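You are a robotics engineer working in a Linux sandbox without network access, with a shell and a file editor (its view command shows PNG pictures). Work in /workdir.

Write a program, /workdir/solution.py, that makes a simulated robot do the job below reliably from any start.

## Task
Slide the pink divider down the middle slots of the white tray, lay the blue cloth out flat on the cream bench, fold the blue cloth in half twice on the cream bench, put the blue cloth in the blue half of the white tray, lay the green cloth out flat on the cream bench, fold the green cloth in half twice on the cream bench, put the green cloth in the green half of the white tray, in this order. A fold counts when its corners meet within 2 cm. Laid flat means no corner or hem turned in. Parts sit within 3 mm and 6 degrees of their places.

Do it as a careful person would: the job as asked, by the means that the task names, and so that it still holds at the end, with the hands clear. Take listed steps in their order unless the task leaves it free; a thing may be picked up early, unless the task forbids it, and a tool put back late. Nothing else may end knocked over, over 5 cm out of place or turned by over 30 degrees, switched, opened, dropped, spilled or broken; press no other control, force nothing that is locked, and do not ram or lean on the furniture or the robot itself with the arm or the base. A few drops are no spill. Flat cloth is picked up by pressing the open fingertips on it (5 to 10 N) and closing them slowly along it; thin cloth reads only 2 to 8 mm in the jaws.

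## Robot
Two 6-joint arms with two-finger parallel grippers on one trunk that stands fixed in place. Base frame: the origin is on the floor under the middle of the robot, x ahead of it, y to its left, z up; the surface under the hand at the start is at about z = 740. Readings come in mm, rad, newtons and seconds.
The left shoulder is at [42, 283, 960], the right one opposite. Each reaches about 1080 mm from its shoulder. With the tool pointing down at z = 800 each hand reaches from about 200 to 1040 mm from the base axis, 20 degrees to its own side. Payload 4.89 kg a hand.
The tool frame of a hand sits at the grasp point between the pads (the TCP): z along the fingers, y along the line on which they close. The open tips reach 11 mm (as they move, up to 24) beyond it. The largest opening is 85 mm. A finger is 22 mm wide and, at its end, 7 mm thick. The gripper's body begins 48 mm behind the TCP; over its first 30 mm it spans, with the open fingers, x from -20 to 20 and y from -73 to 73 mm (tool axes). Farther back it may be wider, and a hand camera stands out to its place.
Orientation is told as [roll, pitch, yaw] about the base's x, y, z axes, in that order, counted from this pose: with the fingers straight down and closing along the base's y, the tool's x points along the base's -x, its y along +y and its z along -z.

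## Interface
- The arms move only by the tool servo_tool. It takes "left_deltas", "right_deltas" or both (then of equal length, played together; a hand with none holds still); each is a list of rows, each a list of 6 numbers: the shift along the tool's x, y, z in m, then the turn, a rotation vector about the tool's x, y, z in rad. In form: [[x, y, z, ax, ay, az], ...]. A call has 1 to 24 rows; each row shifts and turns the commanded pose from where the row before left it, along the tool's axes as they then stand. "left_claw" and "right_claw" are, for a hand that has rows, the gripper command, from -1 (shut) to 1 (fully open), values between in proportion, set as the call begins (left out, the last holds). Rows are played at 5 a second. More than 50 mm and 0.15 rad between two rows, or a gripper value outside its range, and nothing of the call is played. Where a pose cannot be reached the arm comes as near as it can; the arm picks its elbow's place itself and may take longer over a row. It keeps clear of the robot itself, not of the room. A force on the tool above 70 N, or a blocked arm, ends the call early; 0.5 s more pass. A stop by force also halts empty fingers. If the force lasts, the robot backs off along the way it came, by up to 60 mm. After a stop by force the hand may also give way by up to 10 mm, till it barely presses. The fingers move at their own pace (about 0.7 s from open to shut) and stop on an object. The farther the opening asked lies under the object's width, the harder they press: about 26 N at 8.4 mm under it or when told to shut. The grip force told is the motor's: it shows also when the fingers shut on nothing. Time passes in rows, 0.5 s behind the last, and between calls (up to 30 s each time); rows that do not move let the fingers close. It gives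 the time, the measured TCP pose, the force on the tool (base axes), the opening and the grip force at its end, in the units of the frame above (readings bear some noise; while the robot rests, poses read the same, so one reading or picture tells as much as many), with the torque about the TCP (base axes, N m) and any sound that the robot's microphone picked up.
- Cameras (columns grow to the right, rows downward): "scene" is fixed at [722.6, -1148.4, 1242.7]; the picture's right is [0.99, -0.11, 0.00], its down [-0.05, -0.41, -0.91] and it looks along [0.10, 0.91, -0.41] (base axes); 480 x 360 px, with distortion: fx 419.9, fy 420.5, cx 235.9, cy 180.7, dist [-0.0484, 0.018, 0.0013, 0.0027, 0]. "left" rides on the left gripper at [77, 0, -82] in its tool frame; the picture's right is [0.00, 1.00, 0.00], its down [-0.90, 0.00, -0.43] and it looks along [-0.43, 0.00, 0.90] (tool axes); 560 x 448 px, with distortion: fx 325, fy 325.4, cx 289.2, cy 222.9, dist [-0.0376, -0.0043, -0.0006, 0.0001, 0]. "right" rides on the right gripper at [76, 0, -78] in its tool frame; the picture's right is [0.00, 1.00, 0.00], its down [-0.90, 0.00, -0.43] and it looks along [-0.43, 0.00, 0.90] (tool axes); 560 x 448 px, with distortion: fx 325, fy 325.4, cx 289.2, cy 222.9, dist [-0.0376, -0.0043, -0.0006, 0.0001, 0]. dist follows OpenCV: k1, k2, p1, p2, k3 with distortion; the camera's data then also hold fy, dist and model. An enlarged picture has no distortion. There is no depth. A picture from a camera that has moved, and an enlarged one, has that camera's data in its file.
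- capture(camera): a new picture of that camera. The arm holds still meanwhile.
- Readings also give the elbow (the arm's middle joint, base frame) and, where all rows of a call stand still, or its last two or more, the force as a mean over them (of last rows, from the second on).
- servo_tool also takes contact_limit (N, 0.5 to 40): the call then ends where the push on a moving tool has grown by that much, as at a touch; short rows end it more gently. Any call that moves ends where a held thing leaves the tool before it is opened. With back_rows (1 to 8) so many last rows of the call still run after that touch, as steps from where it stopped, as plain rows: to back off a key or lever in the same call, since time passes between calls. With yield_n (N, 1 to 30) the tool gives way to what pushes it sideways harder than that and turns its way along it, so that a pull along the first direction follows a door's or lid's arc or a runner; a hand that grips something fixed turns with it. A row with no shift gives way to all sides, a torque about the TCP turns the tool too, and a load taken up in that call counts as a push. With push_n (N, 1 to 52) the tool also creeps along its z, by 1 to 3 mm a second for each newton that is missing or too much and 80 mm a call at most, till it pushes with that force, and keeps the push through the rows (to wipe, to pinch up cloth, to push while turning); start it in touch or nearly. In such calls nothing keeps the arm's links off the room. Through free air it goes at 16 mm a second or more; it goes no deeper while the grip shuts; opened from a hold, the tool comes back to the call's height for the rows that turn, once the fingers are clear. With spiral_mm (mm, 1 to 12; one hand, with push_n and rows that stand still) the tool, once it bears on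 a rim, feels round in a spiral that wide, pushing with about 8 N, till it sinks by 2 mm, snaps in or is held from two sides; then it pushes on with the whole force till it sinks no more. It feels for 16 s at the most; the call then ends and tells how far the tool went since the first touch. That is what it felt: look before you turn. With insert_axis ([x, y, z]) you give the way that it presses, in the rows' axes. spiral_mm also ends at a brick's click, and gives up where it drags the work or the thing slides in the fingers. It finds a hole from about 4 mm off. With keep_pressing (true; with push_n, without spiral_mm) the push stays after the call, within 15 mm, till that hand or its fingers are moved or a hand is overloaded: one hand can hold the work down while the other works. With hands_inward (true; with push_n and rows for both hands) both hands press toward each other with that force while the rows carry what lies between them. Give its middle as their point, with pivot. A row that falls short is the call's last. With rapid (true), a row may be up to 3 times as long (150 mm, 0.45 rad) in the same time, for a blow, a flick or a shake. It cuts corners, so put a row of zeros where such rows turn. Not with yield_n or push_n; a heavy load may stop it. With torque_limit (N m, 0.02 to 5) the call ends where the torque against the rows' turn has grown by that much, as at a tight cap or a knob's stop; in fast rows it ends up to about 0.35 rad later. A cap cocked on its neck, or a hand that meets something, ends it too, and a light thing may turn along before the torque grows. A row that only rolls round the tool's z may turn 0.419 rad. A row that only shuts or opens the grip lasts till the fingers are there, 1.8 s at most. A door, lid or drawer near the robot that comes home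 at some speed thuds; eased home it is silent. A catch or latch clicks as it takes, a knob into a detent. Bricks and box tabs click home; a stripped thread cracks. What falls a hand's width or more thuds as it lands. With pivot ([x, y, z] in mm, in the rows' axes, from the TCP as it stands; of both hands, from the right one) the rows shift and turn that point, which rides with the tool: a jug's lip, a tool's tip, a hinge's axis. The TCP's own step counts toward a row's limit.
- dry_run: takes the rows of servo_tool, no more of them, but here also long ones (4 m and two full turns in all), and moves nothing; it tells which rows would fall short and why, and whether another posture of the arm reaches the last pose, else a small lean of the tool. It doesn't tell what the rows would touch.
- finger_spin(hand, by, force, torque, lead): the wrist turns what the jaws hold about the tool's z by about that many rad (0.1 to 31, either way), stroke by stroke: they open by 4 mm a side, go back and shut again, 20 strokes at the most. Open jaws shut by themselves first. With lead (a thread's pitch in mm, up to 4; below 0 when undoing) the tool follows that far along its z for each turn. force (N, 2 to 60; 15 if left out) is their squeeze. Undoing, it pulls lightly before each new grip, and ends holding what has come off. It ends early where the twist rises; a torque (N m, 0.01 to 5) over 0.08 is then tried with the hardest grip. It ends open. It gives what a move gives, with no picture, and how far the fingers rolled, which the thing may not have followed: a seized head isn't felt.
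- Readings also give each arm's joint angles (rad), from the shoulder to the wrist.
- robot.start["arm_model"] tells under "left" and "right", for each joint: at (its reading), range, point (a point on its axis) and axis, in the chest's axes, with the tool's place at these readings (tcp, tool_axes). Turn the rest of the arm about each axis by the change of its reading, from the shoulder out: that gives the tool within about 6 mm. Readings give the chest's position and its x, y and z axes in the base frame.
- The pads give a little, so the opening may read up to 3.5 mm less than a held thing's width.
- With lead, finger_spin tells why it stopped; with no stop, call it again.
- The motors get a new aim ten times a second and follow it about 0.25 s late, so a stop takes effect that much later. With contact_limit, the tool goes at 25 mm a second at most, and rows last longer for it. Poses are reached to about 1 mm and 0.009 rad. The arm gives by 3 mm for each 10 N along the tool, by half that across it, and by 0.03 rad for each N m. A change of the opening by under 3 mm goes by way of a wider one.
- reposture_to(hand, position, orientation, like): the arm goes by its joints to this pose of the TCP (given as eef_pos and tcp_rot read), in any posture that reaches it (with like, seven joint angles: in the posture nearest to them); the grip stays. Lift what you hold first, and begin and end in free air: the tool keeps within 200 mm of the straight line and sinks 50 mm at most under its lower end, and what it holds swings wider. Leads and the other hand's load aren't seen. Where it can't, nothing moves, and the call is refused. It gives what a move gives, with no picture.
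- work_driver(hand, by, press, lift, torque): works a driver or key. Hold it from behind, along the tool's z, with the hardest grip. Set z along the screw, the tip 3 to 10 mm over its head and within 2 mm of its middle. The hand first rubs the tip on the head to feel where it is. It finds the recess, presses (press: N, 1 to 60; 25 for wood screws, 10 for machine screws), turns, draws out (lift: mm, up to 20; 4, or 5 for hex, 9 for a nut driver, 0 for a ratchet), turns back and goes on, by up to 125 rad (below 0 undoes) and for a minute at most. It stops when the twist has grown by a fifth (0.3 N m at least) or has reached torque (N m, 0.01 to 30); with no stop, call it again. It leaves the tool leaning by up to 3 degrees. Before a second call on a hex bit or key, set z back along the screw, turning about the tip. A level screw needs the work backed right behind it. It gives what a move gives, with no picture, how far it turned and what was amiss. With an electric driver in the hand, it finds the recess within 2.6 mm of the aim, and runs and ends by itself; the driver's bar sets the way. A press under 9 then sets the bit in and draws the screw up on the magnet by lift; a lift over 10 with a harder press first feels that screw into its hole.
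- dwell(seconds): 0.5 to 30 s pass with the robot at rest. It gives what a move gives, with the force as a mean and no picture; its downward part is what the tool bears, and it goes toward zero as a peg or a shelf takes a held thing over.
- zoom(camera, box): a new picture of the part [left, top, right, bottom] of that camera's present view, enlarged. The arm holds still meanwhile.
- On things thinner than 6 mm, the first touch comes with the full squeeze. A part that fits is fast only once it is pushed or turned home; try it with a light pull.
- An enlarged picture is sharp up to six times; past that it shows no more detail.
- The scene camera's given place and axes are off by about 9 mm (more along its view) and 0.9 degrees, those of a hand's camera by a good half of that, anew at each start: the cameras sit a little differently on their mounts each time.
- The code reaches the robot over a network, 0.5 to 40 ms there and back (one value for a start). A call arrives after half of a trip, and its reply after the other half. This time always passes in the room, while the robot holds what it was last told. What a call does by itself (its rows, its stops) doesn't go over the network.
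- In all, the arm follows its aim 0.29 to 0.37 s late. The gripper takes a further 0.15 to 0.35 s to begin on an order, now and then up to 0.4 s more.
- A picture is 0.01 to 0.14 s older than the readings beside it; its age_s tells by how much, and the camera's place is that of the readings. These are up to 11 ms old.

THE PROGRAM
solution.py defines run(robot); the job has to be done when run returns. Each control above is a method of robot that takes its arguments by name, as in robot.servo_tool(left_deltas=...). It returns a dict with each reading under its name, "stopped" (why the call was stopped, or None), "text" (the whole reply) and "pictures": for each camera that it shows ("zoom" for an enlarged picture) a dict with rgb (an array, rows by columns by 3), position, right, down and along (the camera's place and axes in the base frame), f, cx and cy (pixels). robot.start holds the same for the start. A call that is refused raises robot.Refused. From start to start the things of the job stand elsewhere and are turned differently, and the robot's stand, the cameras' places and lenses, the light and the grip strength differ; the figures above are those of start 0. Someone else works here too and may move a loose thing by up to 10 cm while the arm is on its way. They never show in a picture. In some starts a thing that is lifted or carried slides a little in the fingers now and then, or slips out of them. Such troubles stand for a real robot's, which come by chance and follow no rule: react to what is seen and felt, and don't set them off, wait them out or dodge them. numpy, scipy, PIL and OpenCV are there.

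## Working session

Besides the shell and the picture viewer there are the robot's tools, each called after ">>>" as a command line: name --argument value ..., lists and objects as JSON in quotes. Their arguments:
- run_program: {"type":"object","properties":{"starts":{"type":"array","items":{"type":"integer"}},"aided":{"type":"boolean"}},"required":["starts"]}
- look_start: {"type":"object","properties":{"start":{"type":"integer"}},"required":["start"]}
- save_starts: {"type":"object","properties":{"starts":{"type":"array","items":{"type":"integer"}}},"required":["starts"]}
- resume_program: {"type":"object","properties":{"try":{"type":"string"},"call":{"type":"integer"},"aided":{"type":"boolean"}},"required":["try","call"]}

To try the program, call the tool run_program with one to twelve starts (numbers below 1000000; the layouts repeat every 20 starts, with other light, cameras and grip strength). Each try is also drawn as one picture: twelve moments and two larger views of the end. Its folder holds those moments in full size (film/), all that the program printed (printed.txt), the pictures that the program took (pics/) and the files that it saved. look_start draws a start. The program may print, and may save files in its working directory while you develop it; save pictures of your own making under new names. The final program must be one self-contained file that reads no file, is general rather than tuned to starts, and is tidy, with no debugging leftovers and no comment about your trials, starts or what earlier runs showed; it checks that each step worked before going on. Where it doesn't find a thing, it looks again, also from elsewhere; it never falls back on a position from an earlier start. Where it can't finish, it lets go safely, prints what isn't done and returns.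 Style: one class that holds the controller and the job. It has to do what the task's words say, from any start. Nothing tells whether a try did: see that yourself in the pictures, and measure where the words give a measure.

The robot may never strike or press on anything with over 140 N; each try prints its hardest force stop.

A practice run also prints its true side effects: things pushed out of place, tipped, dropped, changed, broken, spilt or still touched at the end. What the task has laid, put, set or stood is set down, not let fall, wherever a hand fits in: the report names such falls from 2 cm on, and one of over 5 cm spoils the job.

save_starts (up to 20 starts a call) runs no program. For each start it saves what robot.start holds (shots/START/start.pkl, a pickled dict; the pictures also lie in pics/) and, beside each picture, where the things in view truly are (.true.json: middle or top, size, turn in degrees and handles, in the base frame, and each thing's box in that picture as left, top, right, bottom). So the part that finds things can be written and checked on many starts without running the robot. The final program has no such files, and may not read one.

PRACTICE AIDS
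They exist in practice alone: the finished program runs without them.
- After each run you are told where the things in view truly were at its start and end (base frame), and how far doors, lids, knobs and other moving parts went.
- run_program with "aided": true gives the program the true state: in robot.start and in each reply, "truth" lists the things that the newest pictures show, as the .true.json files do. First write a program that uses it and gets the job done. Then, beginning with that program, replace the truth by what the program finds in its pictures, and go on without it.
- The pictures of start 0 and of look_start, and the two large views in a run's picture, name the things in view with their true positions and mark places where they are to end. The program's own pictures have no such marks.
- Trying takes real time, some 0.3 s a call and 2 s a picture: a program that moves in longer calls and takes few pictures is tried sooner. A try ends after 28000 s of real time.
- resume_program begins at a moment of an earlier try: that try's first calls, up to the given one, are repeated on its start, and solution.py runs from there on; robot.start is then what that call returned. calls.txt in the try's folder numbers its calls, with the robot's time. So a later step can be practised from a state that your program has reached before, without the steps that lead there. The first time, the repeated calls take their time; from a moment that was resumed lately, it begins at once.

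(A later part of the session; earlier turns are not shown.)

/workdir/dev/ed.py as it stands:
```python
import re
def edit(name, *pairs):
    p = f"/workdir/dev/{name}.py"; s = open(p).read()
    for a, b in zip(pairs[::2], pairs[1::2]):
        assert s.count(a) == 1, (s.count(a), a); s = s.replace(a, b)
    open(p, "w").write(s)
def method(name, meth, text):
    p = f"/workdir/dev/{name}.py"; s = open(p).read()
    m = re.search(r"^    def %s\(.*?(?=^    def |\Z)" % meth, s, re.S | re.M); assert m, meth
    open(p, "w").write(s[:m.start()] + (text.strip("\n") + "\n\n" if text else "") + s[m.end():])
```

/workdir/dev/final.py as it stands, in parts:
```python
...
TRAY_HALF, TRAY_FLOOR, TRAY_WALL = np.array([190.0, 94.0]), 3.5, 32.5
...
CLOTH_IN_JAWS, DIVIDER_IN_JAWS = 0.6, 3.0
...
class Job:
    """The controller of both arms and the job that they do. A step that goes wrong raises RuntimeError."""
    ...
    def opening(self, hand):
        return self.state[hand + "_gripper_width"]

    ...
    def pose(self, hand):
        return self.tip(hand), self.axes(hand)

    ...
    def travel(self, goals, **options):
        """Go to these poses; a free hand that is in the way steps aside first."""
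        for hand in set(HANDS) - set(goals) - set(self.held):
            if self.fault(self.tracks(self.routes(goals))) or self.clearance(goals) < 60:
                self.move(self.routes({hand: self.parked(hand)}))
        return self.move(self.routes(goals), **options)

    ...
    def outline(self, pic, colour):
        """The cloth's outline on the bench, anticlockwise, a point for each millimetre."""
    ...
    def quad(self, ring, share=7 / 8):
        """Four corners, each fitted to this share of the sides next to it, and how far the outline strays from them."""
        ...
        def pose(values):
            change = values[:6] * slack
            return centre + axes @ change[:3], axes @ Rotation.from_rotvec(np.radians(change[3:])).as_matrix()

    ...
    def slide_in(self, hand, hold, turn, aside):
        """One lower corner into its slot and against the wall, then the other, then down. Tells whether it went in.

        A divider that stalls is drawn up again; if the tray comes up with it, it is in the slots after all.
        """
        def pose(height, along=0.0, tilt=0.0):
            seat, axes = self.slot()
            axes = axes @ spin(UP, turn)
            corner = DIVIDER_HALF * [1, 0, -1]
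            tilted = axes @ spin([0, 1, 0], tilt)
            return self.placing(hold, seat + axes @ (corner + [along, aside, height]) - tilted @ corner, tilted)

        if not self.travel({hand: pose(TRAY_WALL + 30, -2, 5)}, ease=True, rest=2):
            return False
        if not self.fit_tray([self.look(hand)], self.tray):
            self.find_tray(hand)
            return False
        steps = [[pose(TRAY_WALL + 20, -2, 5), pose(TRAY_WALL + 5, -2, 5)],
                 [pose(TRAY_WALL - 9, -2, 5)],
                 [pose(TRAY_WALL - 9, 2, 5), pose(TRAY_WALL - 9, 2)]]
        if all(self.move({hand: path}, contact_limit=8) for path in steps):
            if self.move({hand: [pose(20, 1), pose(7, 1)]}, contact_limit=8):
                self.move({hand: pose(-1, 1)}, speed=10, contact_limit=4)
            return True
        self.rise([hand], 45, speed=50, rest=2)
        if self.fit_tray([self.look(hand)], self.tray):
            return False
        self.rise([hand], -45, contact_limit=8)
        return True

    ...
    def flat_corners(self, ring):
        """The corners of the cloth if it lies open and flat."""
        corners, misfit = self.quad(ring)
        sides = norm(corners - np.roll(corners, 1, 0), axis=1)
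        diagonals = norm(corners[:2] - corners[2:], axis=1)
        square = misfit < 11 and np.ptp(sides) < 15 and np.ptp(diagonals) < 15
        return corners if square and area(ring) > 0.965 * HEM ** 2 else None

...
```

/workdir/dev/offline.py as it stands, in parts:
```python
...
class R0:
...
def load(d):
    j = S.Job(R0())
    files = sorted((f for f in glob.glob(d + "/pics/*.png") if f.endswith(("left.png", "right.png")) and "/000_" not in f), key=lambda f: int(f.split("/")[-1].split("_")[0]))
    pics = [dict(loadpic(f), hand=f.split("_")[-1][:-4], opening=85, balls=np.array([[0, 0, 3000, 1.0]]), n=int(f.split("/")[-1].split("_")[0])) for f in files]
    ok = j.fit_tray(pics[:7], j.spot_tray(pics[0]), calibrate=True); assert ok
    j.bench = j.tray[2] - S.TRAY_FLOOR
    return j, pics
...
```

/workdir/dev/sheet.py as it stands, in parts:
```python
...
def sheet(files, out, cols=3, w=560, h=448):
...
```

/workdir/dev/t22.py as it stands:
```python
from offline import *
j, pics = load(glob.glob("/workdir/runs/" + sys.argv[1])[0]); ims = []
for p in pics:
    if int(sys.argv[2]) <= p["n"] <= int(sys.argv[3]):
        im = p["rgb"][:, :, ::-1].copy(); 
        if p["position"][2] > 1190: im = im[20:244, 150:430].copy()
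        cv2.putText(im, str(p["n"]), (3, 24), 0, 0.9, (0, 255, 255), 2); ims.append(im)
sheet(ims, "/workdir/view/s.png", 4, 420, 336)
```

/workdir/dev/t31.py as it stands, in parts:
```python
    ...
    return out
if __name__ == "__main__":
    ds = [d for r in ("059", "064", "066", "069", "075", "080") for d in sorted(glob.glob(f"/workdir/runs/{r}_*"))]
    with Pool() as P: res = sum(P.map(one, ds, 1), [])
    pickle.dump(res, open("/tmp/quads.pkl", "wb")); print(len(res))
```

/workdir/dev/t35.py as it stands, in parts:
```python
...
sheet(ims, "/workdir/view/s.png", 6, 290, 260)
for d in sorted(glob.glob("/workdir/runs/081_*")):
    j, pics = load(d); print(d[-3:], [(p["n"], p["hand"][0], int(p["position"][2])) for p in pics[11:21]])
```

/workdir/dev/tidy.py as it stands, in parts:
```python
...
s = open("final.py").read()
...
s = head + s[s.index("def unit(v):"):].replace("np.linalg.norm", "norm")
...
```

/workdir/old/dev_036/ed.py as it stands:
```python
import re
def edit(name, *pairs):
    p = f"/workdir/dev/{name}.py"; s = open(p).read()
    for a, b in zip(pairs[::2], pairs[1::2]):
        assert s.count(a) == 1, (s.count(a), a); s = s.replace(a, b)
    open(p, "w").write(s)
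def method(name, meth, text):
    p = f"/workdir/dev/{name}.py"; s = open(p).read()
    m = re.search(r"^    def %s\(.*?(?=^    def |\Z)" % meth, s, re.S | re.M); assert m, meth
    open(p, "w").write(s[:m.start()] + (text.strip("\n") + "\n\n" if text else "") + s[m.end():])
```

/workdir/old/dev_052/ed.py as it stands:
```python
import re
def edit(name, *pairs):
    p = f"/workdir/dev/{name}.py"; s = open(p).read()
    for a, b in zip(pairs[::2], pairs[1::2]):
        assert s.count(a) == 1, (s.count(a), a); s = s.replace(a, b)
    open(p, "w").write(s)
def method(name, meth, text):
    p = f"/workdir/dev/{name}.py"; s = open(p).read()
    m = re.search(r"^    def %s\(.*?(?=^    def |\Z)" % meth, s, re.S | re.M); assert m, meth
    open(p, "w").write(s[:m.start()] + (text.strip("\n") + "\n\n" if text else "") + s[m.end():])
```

View /workdir/view/s.png

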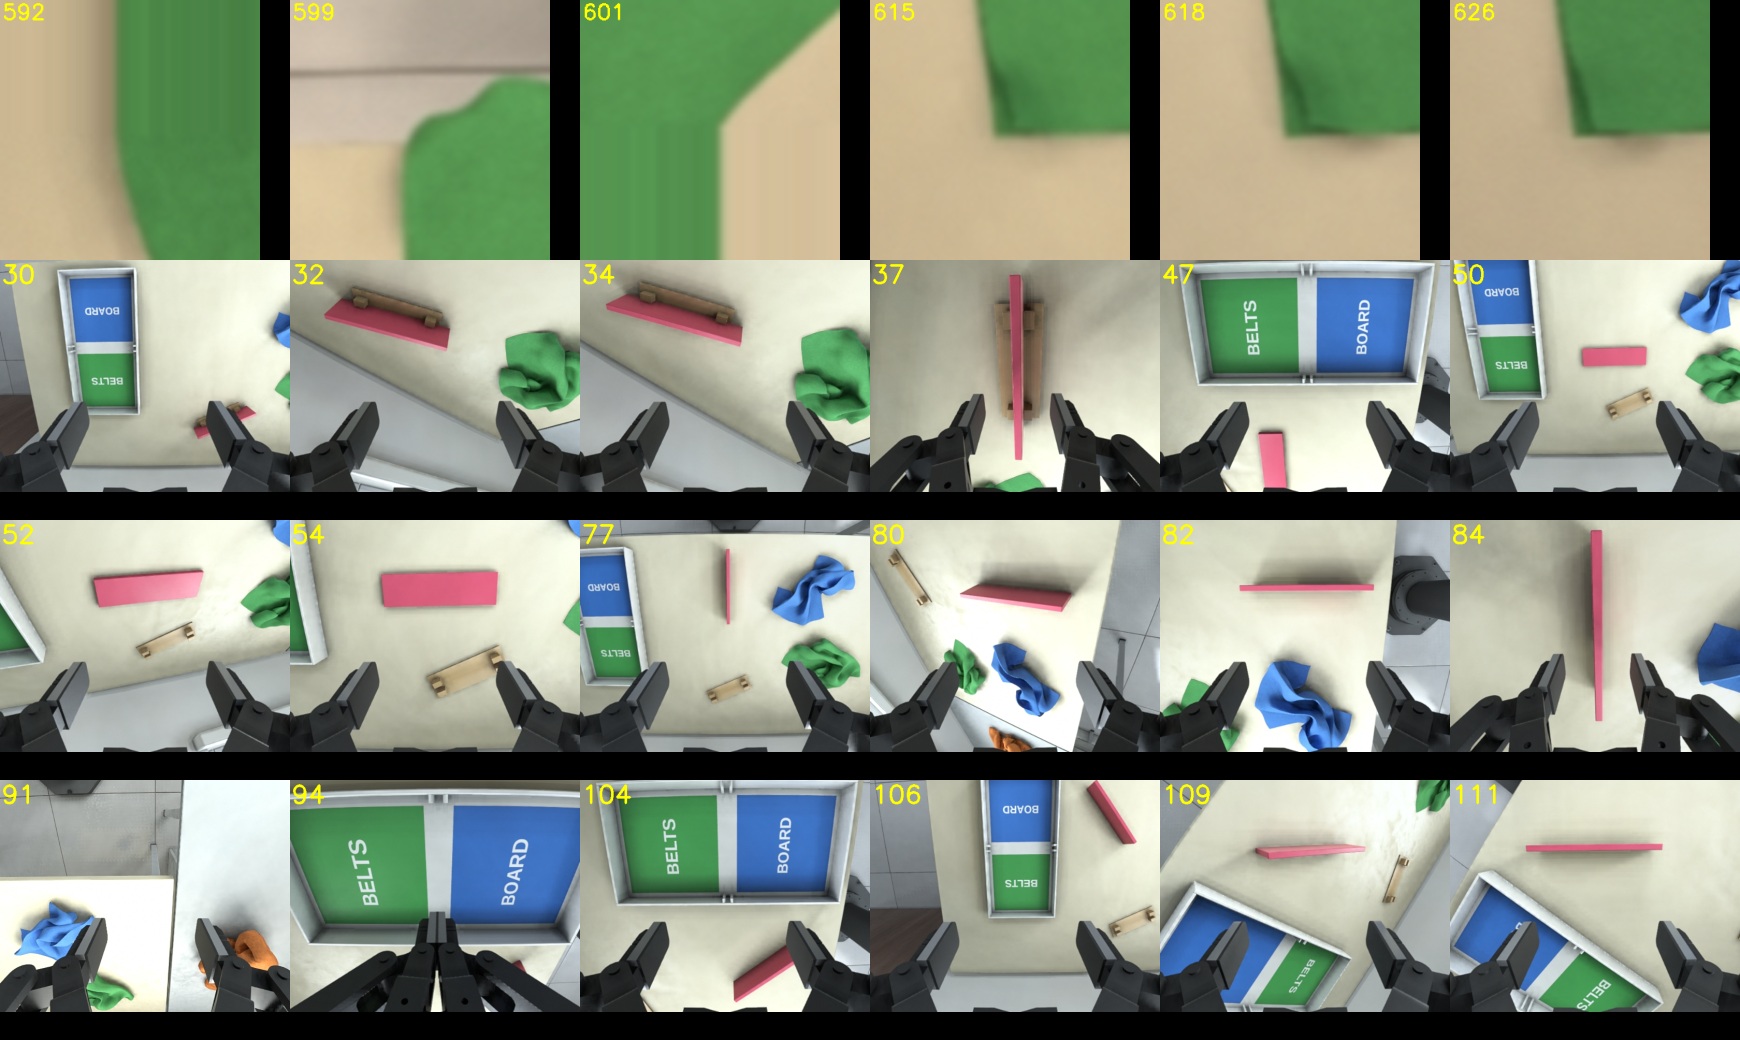

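```bash
cd /workdir/dev; cat > t36.py <<'E'
from t31 import *
import re, ast
if __name__ == "__main__":
    Q = pickle.load(open("/tmp/quads.pkl", "rb"))
    if not any(q["d"].startswith("081") for q in Q):
        with Pool() as P: Q += sum(P.map(one, sorted(glob.glob("/workdir/runs/081_*")), 1), [])
        pickle.dump(Q, open("/tmp/quads.pkl", "wb"))
    j = S.Job(R0()); j.tray = np.array([5000, 5000, 743, 0, 97, 80, 80.]); out = []
    for q in Q:
        if q["kind"] or q["c"][:, 0].min() < 456: continue
        j.plan_view = lambda p: q["view"]; ring = j.outline(None, q["col"])
        if j.flat_corners(ring) is None: continue
        c, _ = j.quad(ring, 0.25)
        b = np.linalg.norm(ring[:, None] - c, axis=2).min(0); k = b.argmax()
        im = cv2.resize(cv2.getRectSubPix(q["view"], (70, 70), tuple((c[k, :2] - S.MAP_ORIGIN)[::-1].tolist()))[:, :, ::-1].copy(), (220, 220), interpolation=cv2.INTER_CUBIC)
        cv2.putText(im, f"{q['d'][:3]}_{q['d'][9:]} {q['n']} {b[k]:.1f}", (3, 16), 0, 0.6, (0, 0, 255), 2); out.append((b[k], im))
    out.sort(key=lambda o: -o[0]); print(len(out), np.percentile([o[0] for o in out], [50, 75, 90, 95, 98]))
    sheet([o[1] for o in out[:24]], "/workdir/view/s.png", 8, 220, 220)
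E
OMP_NUM_THREADS=1 python3 t36.py
```

```text
170 [2.7 3.1 3.5 3.9 4.5]
```

View /workdir/view/s.png

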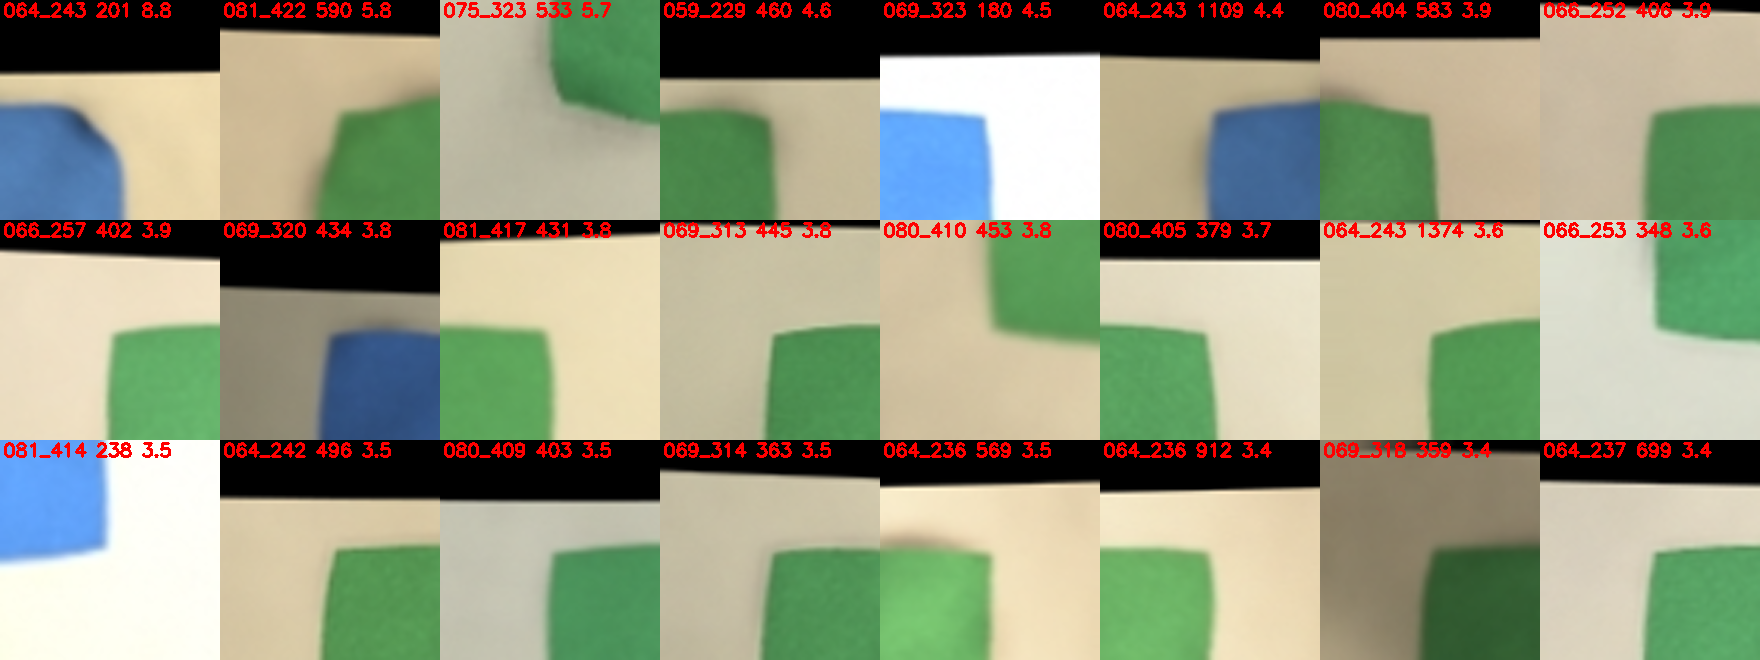

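```bash
cd /workdir/dev; python3 - <<'E'
from ed import *
edit("final", '''        """The corners of the cloth if it lies open and flat."""''', '''        """The corners of the cloth if it lies open and flat, with no tip tucked in."""''',
'''        square = misfit < 11 and np.ptp(sides)''', '''        blunt = norm(ring[:, None] - self.quad(ring, 0.25)[0], axis=2).min(0).max()
        square = misfit < 11 and blunt < 6.5 and np.ptp(sides)''',
'''        if not self.travel({hand: pose(TRAY_WALL + 30, -2, 5)}, ease=True, rest=2):
''', '''        arrived = self.travel({hand: pose(TRAY_WALL + 30, -2, 5)}, ease=True, rest=2)
        if not arrived or self.opening(hand) < DIVIDER_IN_JAWS:
''')
E
OMP_NUM_THREADS=1 python3 t36.py; cd ..; cp dev/final.py solution.py; python3 -m py_compile solution.py; awk 'length > 120 {print FILENAME": "FNR}' solution.py; diff old/final_081.py solution.py
```

```text
169 [2.7 3.1 3.5 3.8 4.4]
806c806,807
<         if not self.travel({hand: pose(TRAY_WALL + 30, -2, 5)}, ease=True, rest=2):
---
>         arrived = self.travel({hand: pose(TRAY_WALL + 30, -2, 5)}, ease=True, rest=2)
>         if not arrived or self.opening(hand) < DIVIDER_IN_JAWS:
1061c1062
<         """The corners of the cloth if it lies open and flat."""
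---
>         """The corners of the cloth if it lies open and flat, with no tip tucked in."""
1065c1066,1067
<         square = misfit < 11 and np.ptp(sides) < 15 and np.ptp(diagonals) < 15
---
>         blunt = norm(ring[:, None] - self.quad(ring, 0.25)[0], axis=2).min(0).max()
>         square = misfit < 11 and blunt < 6.5 and np.ptp(sides) < 15 and np.ptp(diagonals) < 15
```

>>> run_program --starts '[425,426,427,428,429,430,431,432,433,434,435,436]'

```text
start 425: the program ran to its end; ended at 723 s after 456 calls; force stops 0; side effects: none; picture: runs/082_start425/film.png
truly, at the start (base frame, mm): pink divider middle [869.0, -150.0, 769.0], turned -118.0 degrees; blue cloth middle [591.0, 192.0, 758.0], its own corners [[541.0, 289.0, 742.0], [538.0, 195.0, 741.0], [585.0, 93.0, 741.0], [669.0, 233.0, 742.0]], 31% lying open; cream bench top [768.0, -76.0, 740.0], turned -90.0 degrees; blue half of the white tray top [582.0, -386.0, 743.0], turned -90.0 degrees; green cloth middle [808.0, 244.0, 755.0], its own corners [[793.0, 214.0, 745.0], [809.0, 119.0, 741.0], [855.0, 172.0, 741.0], [855.0, 356.0, 741.0]], 37% lying open; green half of the white tray top [774.0, -386.0, 743.0], turned -90.0 degrees; white cloth tray middle [678.0, -386.0, 758.0], turned -90.0 degrees; wooden stand middle [869.0, -150.0, 749.0], turned -118.0 degrees
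truly, at the end (base frame, mm): pink divider middle [677.0, -384.0, 769.0], turned -90.0 degrees; blue cloth middle [579.0, -384.0, 747.0], its own corners [[515.0, -321.0, 747.0], [520.0, -314.0, 746.0], [516.0, -316.0, 746.0], [520.0, -320.0, 745.0]], 27% lying open; cream bench top [768.0, -76.0, 740.0], turned -90.0 degrees; blue half of the white tray top [581.0, -385.0, 743.0], turned -90.0 degrees; green cloth middle [775.0, -383.0, 747.0], its own corners [[709.0, -315.0, 746.0], [716.0, -318.0, 745.0], [716.0, -317.0, 745.0], [711.0, -325.0, 748.0]], 27% lying open; green half of the white tray top [773.0, -385.0, 743.0], turned -90.0 degrees; white cloth tray middle [677.0, -385.0, 758.0], turned -90.0 degrees; orange club t-shirt middle [671.0, 648.0, 785.0], its own corners (two of the hem, then the upper outer ends) [[630.0, 577.0, 742.0], [657.0, 615.0, 741.0], [790.0, 589.0, 745.0], [702.0, 582.0, 744.0]], the middle of its top edge [697.0, 645.0, 841.0], 14% lying open

start 426: the program ran to its end; ended at 761 s after 465 calls; force stops 0; side effects: none; picture: runs/082_start426/film.png
truly, at the start (base frame, mm): pink divider middle [834.0, 20.0, 769.0], turned -71.0 degrees; blue cloth middle [591.0, 192.0, 758.0], its own corners [[541.0, 289.0, 742.0], [538.0, 195.0, 741.0], [585.0, 93.0, 741.0], [669.0, 233.0, 742.0]], 31% lying open; cream bench top [768.0, -76.0, 740.0], turned -90.0 degrees; blue half of the white tray top [582.0, -386.0, 743.0], turned -90.0 degrees; green cloth middle [808.0, 244.0, 755.0], its own corners [[793.0, 214.0, 745.0], [809.0, 119.0, 741.0], [855.0, 172.0, 741.0], [855.0, 356.0, 741.0]], 37% lying open; green half of the white tray top [774.0, -386.0, 743.0], turned -90.0 degrees;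 white cloth tray middle [678.0, -386.0, 758.0], turned -90.0 degrees
truly, at the end (base frame, mm): pink divider middle [678.0, -386.0, 769.0], turned -90.0 degrees; blue cloth middle [585.0, -387.0, 747.0], its own corners [[521.0, -324.0, 745.0], [522.0, -325.0, 753.0], [521.0, -319.0, 749.0], [521.0, -324.0, 746.0]], 27% lying open; cream bench top [768.0, -76.0, 740.0], turned -90.0 degrees; blue half of the white tray top [583.0, -385.0, 743.0], turned -90.0 degrees; green cloth middle [779.0, -388.0, 747.0], its own corners [[716.0, -320.0, 750.0], [716.0, -326.0, 746.0], [714.0, -324.0, 745.0], [718.0, -327.0, 750.0]], 27% lying open; green half of the white tray top [775.0, -385.0, 743.0], turned -90.0 degrees; white cloth tray middle [679.0, -385.0, 758.0], turned -90.0 degrees; orange club t-shirt middle [671.0, 648.0, 785.0], its own corners (two of the hem, then the upper outer ends) [[630.0, 577.0, 742.0], [657.0, 615.0, 741.0], [790.0, 589.0, 745.0], [702.0, 582.0, 744.0]], the middle of its top edge [697.0, 645.0, 841.0], 14% lying open

start 427: the program ran to its end; ended at 1099 s after 715 calls; force stops 0; side effects: none; picture: runs/082_start427/film.png
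truly, at the start (base frame, mm): pink divider middle [902.0, -150.0, 769.0], turned -94.0 degrees; blue cloth middle [591.0, 192.0, 758.0], its own corners [[541.0, 289.0, 742.0], [538.0, 195.0, 741.0], [585.0, 93.0, 741.0], [669.0, 233.0, 742.0]], 31% lying open; cream bench top [768.0, -76.0, 740.0], turned -90.0 degrees; blue half of the white tray top [582.0, -386.0, 743.0], turned -90.0 degrees; green cloth middle [808.0, 244.0, 755.0], its own corners [[793.0, 214.0, 745.0], [809.0, 119.0, 741.0], [855.0, 172.0, 741.0], [855.0, 356.0, 741.0]], 37% lying open; green half of the white tray top [774.0, -386.0, 743.0], turned -90.0 degrees; white cloth tray middle [678.0, -386.0, 758.0], turned -90.0 degrees; wooden stand middle [902.0, -150.0, 749.0], turned -94.0 degrees
truly, at the end (base frame, mm): pink divider middle [678.0, -386.0, 769.0], turned -90.0 degrees; blue cloth middle [582.0, -385.0, 747.0], its own corners [[519.0, -315.0, 747.0], [522.0, -318.0, 746.0], [520.0, -321.0, 745.0], [521.0, -323.0, 748.0]], 27% lying open; cream bench top [768.0, -76.0, 740.0], turned -90.0 degrees; blue half of the white tray top [581.0, -385.0, 743.0], turned -90.0 degrees; green cloth middle [774.0, -386.0, 747.0], its own corners [[712.0, -317.0, 748.0], [711.0, -320.0, 748.0], [711.0, -324.0, 750.0], [715.0, -322.0, 749.0]], 27% lying open; green half of the white tray top [773.0, -385.0, 743.0], turned -90.0 degrees; white cloth tray middle [677.0, -385.0, 758.0], turned -90.0 degrees; orange club t-shirt middle [671.0, 648.0, 785.0], its own corners (two of the hem, then the upper outer ends) [[630.0, 577.0, 742.0], [657.0, 615.0, 741.0], [790.0, 589.0, 745.0], [702.0, 582.0, 744.0]], the middle of its top edge [697.0, 645.0, 841.0], 14% lying open

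start 428: the program ran to its end; ended at 1033 s after 670 calls; force stops 0; side effects: none; picture: runs/082_start428/film.png
truly, at the start (base frame, mm): pink divider middle [887.0, -18.0, 769.0], turned -70.0 degrees; blue cloth middle [591.0, 192.0, 758.0], its own corners [[541.0, 289.0, 742.0], [538.0, 195.0, 741.0], [585.0, 93.0, 741.0], [669.0, 233.0, 742.0]], 31% lying open; cream bench top [768.0, -76.0, 740.0], turned -90.0 degrees; blue half of the white tray top [582.0, -386.0, 743.0], turned -90.0 degrees; green cloth middle [808.0, 244.0, 755.0], its own corners [[793.0, 214.0, 745.0], [809.0, 119.0, 741.0], [855.0, 172.0, 741.0], [855.0, 356.0, 741.0]], 37% lying open; green half of the white tray top [774.0, -386.0, 743.0], turned -90.0 degrees; white cloth tray middle [678.0, -386.0, 758.0], turned -90.0 degrees; wooden stand middle [887.0, -18.0, 749.0], turned -70.0 degrees
truly, at the end (base frame, mm): pink divider middle [677.0, -386.0, 769.0], turned -90.0 degrees; blue cloth middle [583.0, -389.0, 747.0], its own corners [[516.0, -324.0, 745.0], [516.0, -330.0, 750.0], [519.0, -322.0, 747.0], [523.0, -324.0, 746.0]], 27% lying open; cream bench top [768.0, -76.0, 740.0], turned -90.0 degrees; blue half of the white tray top [581.0, -386.0, 743.0], turned -90.0 degrees; green cloth middle [774.0, -385.0, 748.0], its own corners [[712.0, -319.0, 745.0], [714.0, -329.0, 748.0], [712.0, -316.0, 746.0], [715.0, -318.0, 746.0]], 26% lying open; green half of the white tray top [773.0, -385.0, 743.0], turned -90.0 degrees; white cloth tray middle [677.0, -386.0, 758.0], turned -90.0 degrees; orange club t-shirt middle [671.0, 648.0, 785.0], its own corners (two of the hem, then the upper outer ends) [[630.0, 577.0, 742.0],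 [657.0, 615.0, 741.0], [790.0, 589.0, 745.0], [702.0, 582.0, 744.0]], the middle of its top edge [697.0, 645.0, 841.0], 14% lying open

start 429: the program ran to its end; ended at 100 s after 60 calls; force stops 0; side effects: none; picture: runs/082_start429/film.png
truly, at the start (base frame, mm): pink divider middle [888.0, -93.0, 769.0], turned -53.0 degrees; blue cloth middle [591.0, 192.0, 758.0], its own corners [[541.0, 289.0, 742.0], [538.0, 195.0, 741.0], [585.0, 93.0, 741.0], [669.0, 233.0, 742.0]], 31% lying open; cream bench top [768.0, -76.0, 740.0], turned -90.0 degrees; blue half of the white tray top [582.0, -386.0, 743.0], turned -90.0 degrees; green cloth middle [808.0, 244.0, 755.0], its own corners [[793.0, 214.0, 745.0], [809.0, 119.0, 741.0], [855.0, 172.0, 741.0], [855.0, 356.0, 741.0]], 37% lying open; green half of the white tray top [774.0, -386.0, 743.0], turned -90.0 degrees; white cloth tray middle [678.0, -386.0, 758.0], turned -90.0 degrees; wooden stand middle [888.0, -93.0, 749.0], turned -53.0 degrees
truly, at the end (base frame, mm): pink divider middle [678.0, -387.0, 785.0], turned -90.0 degrees; blue cloth middle [591.0, 192.0, 758.0], its own corners [[541.0, 289.0, 742.0], [538.0, 195.0, 741.0], [585.0, 93.0, 741.0], [669.0, 233.0, 742.0]], 31% lying open; cream bench top [768.0, -76.0, 740.0], turned -90.0 degrees; blue half of the white tray top [582.0, -386.0, 743.0], turned -90.0 degrees; green cloth middle [808.0, 244.0, 755.0], its own corners [[793.0, 214.0, 745.0], [809.0, 119.0, 741.0], [855.0, 172.0, 741.0], [855.0, 356.0, 741.0]], 37% lying open; green half of the white tray top [774.0, -386.0, 743.0], turned -90.0 degrees; white cloth tray middle [678.0, -386.0, 758.0], turned -90.0 degrees; orange club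 t-shirt middle [671.0, 648.0, 785.0], its own corners (two of the hem, then the upper outer ends) [[630.0, 577.0, 742.0], [657.0, 615.0, 741.0], [790.0, 589.0, 745.0], [702.0, 582.0, 744.0]], the middle of its top edge [697.0, 645.0, 841.0], 14% lying open
Stopped: the divider sticks in its slots. Not done: slide the divider into its slots; lay the blue cloth out flat; fold the blue cloth twice; put the blue cloth in the tray; lay the green cloth out flat; fold the green cloth twice; put the green cloth in the tray.

start 430: the program ran to its end; ended at 731 s after 464 calls; force stops 0; side effects: none; picture: runs/082_start430/film.png
truly, at the start (base frame, mm): pink divider middle [883.0, 18.0, 769.0], turned -77.0 degrees; blue cloth middle [591.0, 192.0, 758.0], its own corners [[541.0, 290.0, 742.0], [538.0, 196.0, 741.0], [584.0, 94.0, 741.0], [669.0, 233.0, 742.0]], 31% lying open; cream bench top [768.0, -76.0, 740.0], turned -90.0 degrees; blue half of the white tray top [582.0, -386.0, 743.0], turned -90.0 degrees; green cloth middle [808.0, 245.0, 755.0], its own corners [[793.0, 214.0, 745.0], [809.0, 119.0, 741.0], [855.0, 172.0, 741.0], [855.0, 357.0, 741.0]], 37% lying open; green half of the white tray top [774.0, -386.0, 743.0], turned -90.0 degrees; white cloth tray middle [678.0, -386.0, 758.0], turned -90.0 degrees
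truly, at the end (base frame, mm): pink divider middle [678.0, -383.0, 769.0], turned -90.0 degrees; blue cloth middle [585.0, -386.0, 747.0], its own corners [[519.0, -318.0, 748.0], [522.0, -323.0, 747.0], [521.0, -326.0, 745.0], [522.0, -324.0, 749.0]], 26% lying open; cream bench top [768.0, -76.0, 740.0], turned -90.0 degrees; blue half of the white tray top [583.0, -384.0, 743.0], turned -90.0 degrees; green cloth middle [777.0, -383.0, 747.0], its own corners [[714.0, -313.0, 748.0], [716.0, -321.0, 746.0], [717.0, -322.0, 745.0], [715.0, -319.0, 748.0]], 26% lying open; green half of the white tray top [775.0, -384.0, 743.0], turned -90.0 degrees; white cloth tray middle [679.0, -384.0, 758.0], turned -90.0 degrees; orange club t-shirt middle [671.0, 648.0, 785.0], its own corners (two of the hem, then the upper outer ends) [[630.0, 577.0, 742.0], [656.0, 616.0, 741.0], [789.0, 590.0, 745.0], [702.0, 583.0, 744.0]], the middle of its top edge [697.0, 646.0, 841.0], 14% lying open

start 431: the program ran to its end; ended at 724 s after 467 calls; force stops 0; side effects: none; picture: runs/082_start431/film.png
truly, at the start (base frame, mm): pink divider middle [896.0, -152.0, 769.0], turned -107.0 degrees; blue cloth middle [591.0, 192.0, 758.0], its own corners [[541.0, 289.0, 742.0], [538.0, 195.0, 741.0], [585.0, 93.0, 741.0], [669.0, 233.0, 742.0]], 31% lying open; cream bench top [768.0, -76.0, 740.0], turned -90.0 degrees; blue half of the white tray top [582.0, -386.0, 743.0], turned -90.0 degrees; green cloth middle [808.0, 244.0, 755.0], its own corners [[793.0, 214.0, 745.0], [809.0, 119.0, 741.0], [855.0, 172.0, 741.0], [855.0, 356.0, 741.0]], 37% lying open; green half of the white tray top [774.0, -386.0, 743.0], turned -90.0 degrees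; white cloth tray middle [678.0, -386.0, 758.0], turned -90.0 degrees; wooden stand middle [896.0, -152.0, 749.0], turned -107.0 degrees
truly, at the end (base frame, mm): pink divider middle [679.0, -384.0, 769.0], turned -90.0 degrees; blue cloth middle [584.0, -384.0, 747.0], its own corners [[524.0, -315.0, 745.0], [521.0, -320.0, 752.0], [520.0, -315.0, 746.0], [523.0, -316.0, 745.0]], 26% lying open; cream bench top [768.0, -76.0, 740.0], turned -90.0 degrees; blue half of the white tray top [582.0, -384.0, 743.0], turned -90.0 degrees; green cloth middle [776.0, -382.0, 747.0], its own corners [[715.0, -317.0, 745.0], [716.0, -317.0, 747.0], [713.0, -315.0, 746.0], [713.0, -318.0, 745.0]], 26% lying open; green half of the white tray top [774.0, -384.0, 743.0], turned -90.0 degrees; white cloth tray middle [678.0, -384.0, 758.0], turned -90.0 degrees; orange club t-shirt middle [671.0, 648.0, 785.0], its own corners (two of the hem, then the upper outer ends) [[630.0, 577.0, 742.0], [657.0, 615.0, 741.0], [790.0, 589.0, 745.0], [702.0, 582.0, 744.0]], the middle of its top edge [697.0, 645.0, 841.0], 14% lying open

start 432: the program ran to its end; ended at 715 s after 468 calls; force stops 0; side effects: none; picture: runs/082_start432/film.png
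truly, at the start (base frame, mm): pink divider middle [897.0, -123.0, 769.0], turned -71.0 degrees; blue cloth middle [591.0, 192.0, 758.0], its own corners [[541.0, 289.0, 742.0], [538.0, 195.0, 741.0], [585.0, 93.0, 741.0], [669.0, 233.0, 742.0]], 31% lying open; cream bench top [768.0, -76.0, 740.0], turned -90.0 degrees; blue half of the white tray top [582.0, -386.0, 743.0], turned -90.0 degrees; green cloth middle [808.0, 244.0, 755.0], its own corners [[793.0, 214.0, 745.0], [809.0, 119.0, 741.0], [855.0, 172.0, 741.0], [855.0, 356.0, 741.0]], 37% lying open; green half of the white tray top [774.0, -386.0, 743.0], turned -90.0 degrees; white cloth tray middle [678.0, -386.0, 758.0], turned -90.0 degrees; wooden stand middle [897.0, -123.0, 749.0], turned -71.0 degrees; orange club t-shirt middle [671.0, 648.0, 785.0], its own corners (two of the hem, then the upper outer ends) [[630.0, 577.0, 742.0], [657.0, 615.0, 741.0], [790.0, 589.0, 745.0], [702.0, 582.0, 744.0]], the middle of its top edge [697.0, 645.0, 841.0], 14% lying open
truly, at the end (base frame, mm): pink divider middle [678.0, -384.0, 769.0], turned -90.0 degrees; blue cloth middle [582.0, -385.0, 747.0], its own corners [[520.0, -319.0, 745.0], [519.0, -322.0, 750.0], [518.0, -317.0, 747.0], [519.0, -321.0, 746.0]], 27% lying open; cream bench top [768.0, -76.0, 740.0], turned -90.0 degrees; blue half of the white tray top [582.0, -384.0, 743.0], turned -90.0 degrees; green cloth middle [775.0, -385.0, 749.0], its own corners [[719.0, -317.0, 745.0], [716.0, -322.0, 747.0], [714.0, -315.0, 746.0], [716.0, -321.0, 745.0]], 27% lying open; green half of the white tray top [774.0, -384.0, 743.0], turned -90.0 degrees; white cloth tray middle [678.0, -384.0, 758.0], turned -90.0 degrees; orange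 club t-shirt middle [671.0, 648.0, 785.0], its own corners (two of the hem, then the upper outer ends) [[630.0, 577.0, 742.0], [657.0, 615.0, 741.0], [790.0, 589.0, 745.0], [702.0, 582.0, 744.0]], the middle of its top edge [697.0, 645.0, 841.0], 14% lying open

start 433: the program ran to its end; ended at 737 s after 467 calls; force stops 0; side effects: none; picture: runs/082_start433/film.png
truly, at the start (base frame, mm): pink divider middle [865.0, -55.0, 769.0], turned -103.0 degrees; blue cloth middle [591.0, 192.0, 758.0], its own corners [[541.0, 289.0, 742.0], [538.0, 195.0, 741.0], [585.0, 93.0, 741.0], [669.0, 233.0, 742.0]], 31% lying open; cream bench top [768.0, -76.0, 740.0], turned -90.0 degrees; blue half of the white tray top [582.0, -386.0, 743.0], turned -90.0 degrees; green cloth middle [808.0, 244.0, 755.0], its own corners [[793.0, 214.0, 745.0], [809.0, 119.0, 741.0], [855.0, 172.0, 741.0], [855.0, 356.0, 741.0]], 37% lying open; green half of the white tray top [774.0, -386.0, 743.0], turned -90.0 degrees; white cloth tray middle [678.0, -386.0, 758.0], turned -90.0 degrees; wooden stand middle [865.0, -55.0, 749.0], turned -103.0 degrees
truly, at the end (base frame, mm): pink divider middle [678.0, -385.0, 769.0], turned -90.0 degrees; blue cloth middle [580.0, -388.0, 746.0], its own corners [[520.0, -323.0, 745.0], [517.0, -325.0, 749.0], [518.0, -319.0, 747.0], [519.0, -323.0, 746.0]], 27% lying open; cream bench top [768.0, -76.0, 740.0], turned -90.0 degrees; blue half of the white tray top [582.0, -386.0, 743.0], turned -90.0 degrees; green cloth middle [776.0, -386.0, 747.0], its own corners [[710.0, -319.0, 748.0], [714.0, -324.0, 746.0], [713.0, -322.0, 745.0], [712.0, -329.0, 748.0]], 26% lying open; green half of the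 white tray top [774.0, -386.0, 743.0], turned -90.0 degrees; white cloth tray middle [678.0, -386.0, 758.0], turned -90.0 degrees; orange club t-shirt middle [671.0, 648.0, 785.0], its own corners (two of the hem, then the upper outer ends) [[630.0, 577.0, 742.0], [657.0, 615.0, 741.0], [790.0, 589.0, 745.0], [702.0, 582.0, 744.0]], the middle of its top edge [697.0, 645.0, 841.0], 14% lying open

start 434: the program ran to its end; ended at 803 s after 518 calls; force stops 0; side effects: none; picture: runs/082_start434/film.png
truly, at the start (base frame, mm): pink divider middle [899.0, -42.0, 769.0], turned -65.0 degrees; blue cloth middle [591.0, 192.0, 758.0], its own corners [[541.0, 289.0, 742.0], [538.0, 195.0, 741.0], [585.0, 93.0, 741.0], [669.0, 233.0, 742.0]], 31% lying open; cream bench top [768.0, -76.0, 740.0], turned -90.0 degrees; blue half of the white tray top [582.0, -386.0, 743.0], turned -90.0 degrees; green cloth middle [808.0, 244.0, 755.0], its own corners [[793.0, 214.0, 745.0], [809.0, 119.0, 741.0], [855.0, 172.0, 741.0], [855.0, 356.0, 741.0]], 37% lying open; green half of the white tray top [774.0, -386.0, 743.0], turned -90.0 degrees; white cloth tray middle [678.0, -386.0, 758.0], turned -90.0 degrees; orange club t-shirt middle [671.0, 648.0, 785.0], its own corners (two of the hem, then the upper outer ends) [[630.0, 577.0, 742.0], [657.0, 615.0, 741.0], [790.0, 589.0, 745.0], [702.0, 582.0, 744.0]], the middle of its top edge [697.0, 645.0, 841.0], 14% lying open
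truly, at the end (base frame, mm): pink divider middle [678.0, -385.0, 769.0], turned -90.0 degrees; blue cloth middle [583.0, -387.0, 747.0], its own corners [[521.0, -322.0, 745.0], [517.0, -328.0, 748.0], [518.0, -320.0, 747.0], [522.0, -321.0, 745.0]], 27% lying open; cream bench top [768.0, -76.0, 740.0], turned -90.0 degrees; blue half of the white tray top [582.0, -386.0, 743.0], turned -90.0 degrees; green cloth middle [777.0, -385.0, 747.0], its own corners [[712.0, -317.0, 748.0], [716.0, -319.0, 746.0], [715.0, -319.0, 745.0], [715.0, -327.0, 749.0]], 27% lying open; green half of the white tray top [774.0, -385.0, 743.0], turned -90.0 degrees; white cloth tray middle [678.0, -385.0, 758.0], turned -90.0 degrees; orange club t-shirt middle [671.0, 648.0, 785.0], its own corners (two of the hem, then the upper outer ends) [[630.0, 577.0, 742.0], [657.0, 615.0, 741.0], [790.0, 589.0, 745.0], [702.0, 582.0, 744.0]], the middle of its top edge [697.0, 645.0, 841.0], 14% lying open

start 435: the program ran to its end; ended at 862 s after 565 calls; force stops 0; side effects: none; picture: runs/082_start435/film.png
truly, at the start (base frame, mm): pink divider middle [904.0, -150.0, 769.0], turned -108.0 degrees; blue cloth middle [591.0, 192.0, 758.0], its own corners [[541.0, 290.0, 742.0], [538.0, 196.0, 741.0], [584.0, 94.0, 741.0], [669.0, 233.0, 742.0]], 31% lying open; cream bench top [768.0, -76.0, 740.0], turned -90.0 degrees; blue half of the white tray top [582.0, -386.0, 743.0], turned -90.0 degrees; green cloth middle [808.0, 245.0, 755.0], its own corners [[793.0, 214.0, 745.0], [809.0, 119.0, 741.0], [855.0, 172.0, 741.0], [855.0, 357.0, 741.0]], 37% lying open; green half of the white tray top [774.0, -386.0, 743.0], turned -90.0 degrees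; white cloth tray middle [678.0, -386.0, 758.0], turned -90.0 degrees; wooden stand middle [904.0, -150.0, 749.0], turned -108.0 degrees
truly, at the end (base frame, mm): pink divider middle [678.0, -385.0, 769.0], turned -90.0 degrees; blue cloth middle [582.0, -385.0, 747.0], its own corners [[518.0, -319.0, 748.0], [518.0, -321.0, 747.0], [516.0, -321.0, 745.0], [519.0, -323.0, 749.0]], 26% lying open; cream bench top [768.0, -76.0, 740.0], turned -90.0 degrees; blue half of the white tray top [582.0, -385.0, 743.0], turned -90.0 degrees; green cloth middle [778.0, -384.0, 747.0], its own corners [[718.0, -317.0, 748.0], [716.0, -320.0, 746.0], [715.0, -320.0, 745.0], [715.0, -321.0, 748.0]], 28% lying open; green half of the white tray top [774.0, -385.0, 743.0], turned -90.0 degrees; white cloth tray middle [678.0, -385.0, 758.0], turned -90.0 degrees; orange club t-shirt middle [671.0, 648.0, 785.0], its own corners (two of the hem, then the upper outer ends) [[630.0, 577.0, 742.0], [656.0, 616.0, 741.0], [789.0, 590.0, 745.0], [702.0, 583.0, 744.0]], the middle of its top edge [697.0, 646.0, 841.0], 14% lying open

start 436: the program ran to its end; ended at 916 s after 584 calls; force stops 0; side effects: none; picture: runs/082_start436/film.png
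truly, at the start (base frame, mm): pink divider middle [868.0, -57.0, 769.0], turned -105.0 degrees; blue cloth middle [591.0, 192.0, 758.0], its own corners [[541.0, 289.0, 742.0], [538.0, 195.0, 741.0], [585.0, 93.0, 741.0], [669.0, 233.0, 742.0]], 31% lying open; cream bench top [768.0, -76.0, 740.0], turned -90.0 degrees; blue half of the white tray top [582.0, -386.0, 743.0], turned -90.0 degrees; green cloth middle [808.0, 244.0, 755.0], its own corners [[793.0, 214.0, 745.0], [809.0, 119.0, 741.0], [855.0, 172.0, 741.0], [855.0, 356.0, 741.0]], 37% lying open; green half of the white tray top [774.0, -386.0, 743.0], turned -90.0 degrees; white cloth tray middle [678.0, -386.0, 758.0], turned -90.0 degrees; orange club t-shirt middle [671.0, 648.0, 785.0], its own corners (two of the hem, then the upper outer ends) [[630.0, 577.0, 742.0], [657.0, 615.0, 741.0], [790.0, 589.0, 745.0], [702.0, 582.0, 744.0]], the middle of its top edge [697.0, 645.0, 841.0], 14% lying open; wooden stand middle [868.0, -57.0, 749.0], turned -105.0 degrees
truly, at the end (base frame, mm): pink divider middle [679.0, -386.0, 769.0], turned -90.0 degrees; blue cloth middle [585.0, -390.0, 748.0], its own corners [[521.0, -319.0, 748.0], [522.0, -330.0, 746.0], [520.0, -330.0, 745.0], [522.0, -328.0, 748.0]], 26% lying open; cream bench top [768.0, -76.0, 740.0], turned -90.0 degrees; blue half of the white tray top [582.0, -386.0, 743.0], turned -90.0 degrees; green cloth middle [774.0, -383.0, 747.0], its own corners [[710.0, -315.0, 746.0], [713.0, -317.0, 745.0], [712.0, -318.0, 745.0], [713.0, -321.0, 749.0]], 26% lying open; green half of the white tray top [774.0, -385.0, 743.0], turned -90.0 degrees; white cloth tray middle [678.0, -385.0, 758.0], turned -90.0 degrees; orange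 club t-shirt middle [671.0, 648.0, 785.0], its own corners (two of the hem, then the upper outer ends) [[630.0, 577.0, 742.0], [657.0, 615.0, 741.0], [790.0, 589.0, 745.0], [702.0, 582.0, 744.0]], the middle of its top edge [697.0, 645.0, 841.0], 14% lying open
```

```bash
cd /workdir/dev; cp final.py ../old/final_082.py; python3 t22.py 082_start429 37 100; tail -32 ../runs/082_start429/calls.txt | tr '\n' ';'; ls ../runs/082_start429 ../runs/082_start429/film
```

```text
29 50.3 s servo_tool;30 50.4 s capture;31 52.7 s servo_tool;32 54.3 s servo_tool;33 55.5 s servo_tool;34 58.9 s servo_tool;35 62.3 s servo_tool;36 62.3 s capture;37 65.2 s servo_tool;38 66.6 s servo_tool;39 67.8 s servo_tool;40 71.3 s servo_tool;41 71.3 s capture;42 74.6 s servo_tool;43 74.7 s capture;44 76.7 s servo_tool;45 76.7 s capture;46 78.8 s servo_tool;47 78.8 s capture;48 80.5 s servo_tool;49 82.8 s servo_tool;50 83.6 s servo_tool;51 84.7 s servo_tool;52 88.0 s servo_tool;53 88.8 s servo_tool;54 90.2 s servo_tool;55 91.9 s servo_tool;56 92.7 s servo_tool;57 93.7 s servo_tool;58 96.7 s servo_tool;59 97.5 s servo_tool;60 99.6 s servo_tool;../runs/082_start429:
calls.txt
film
film.png
pics
printed.txt
solution.py

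../runs/082_start429/film:
00_0s.png
01_7s.png
02_22s.png
03_29s.png
04_43s.png
05_50s.png
06_62s.png
07_68s.png
08_80s.png
09_88s.png
10_100s.png
11_100s.png
```

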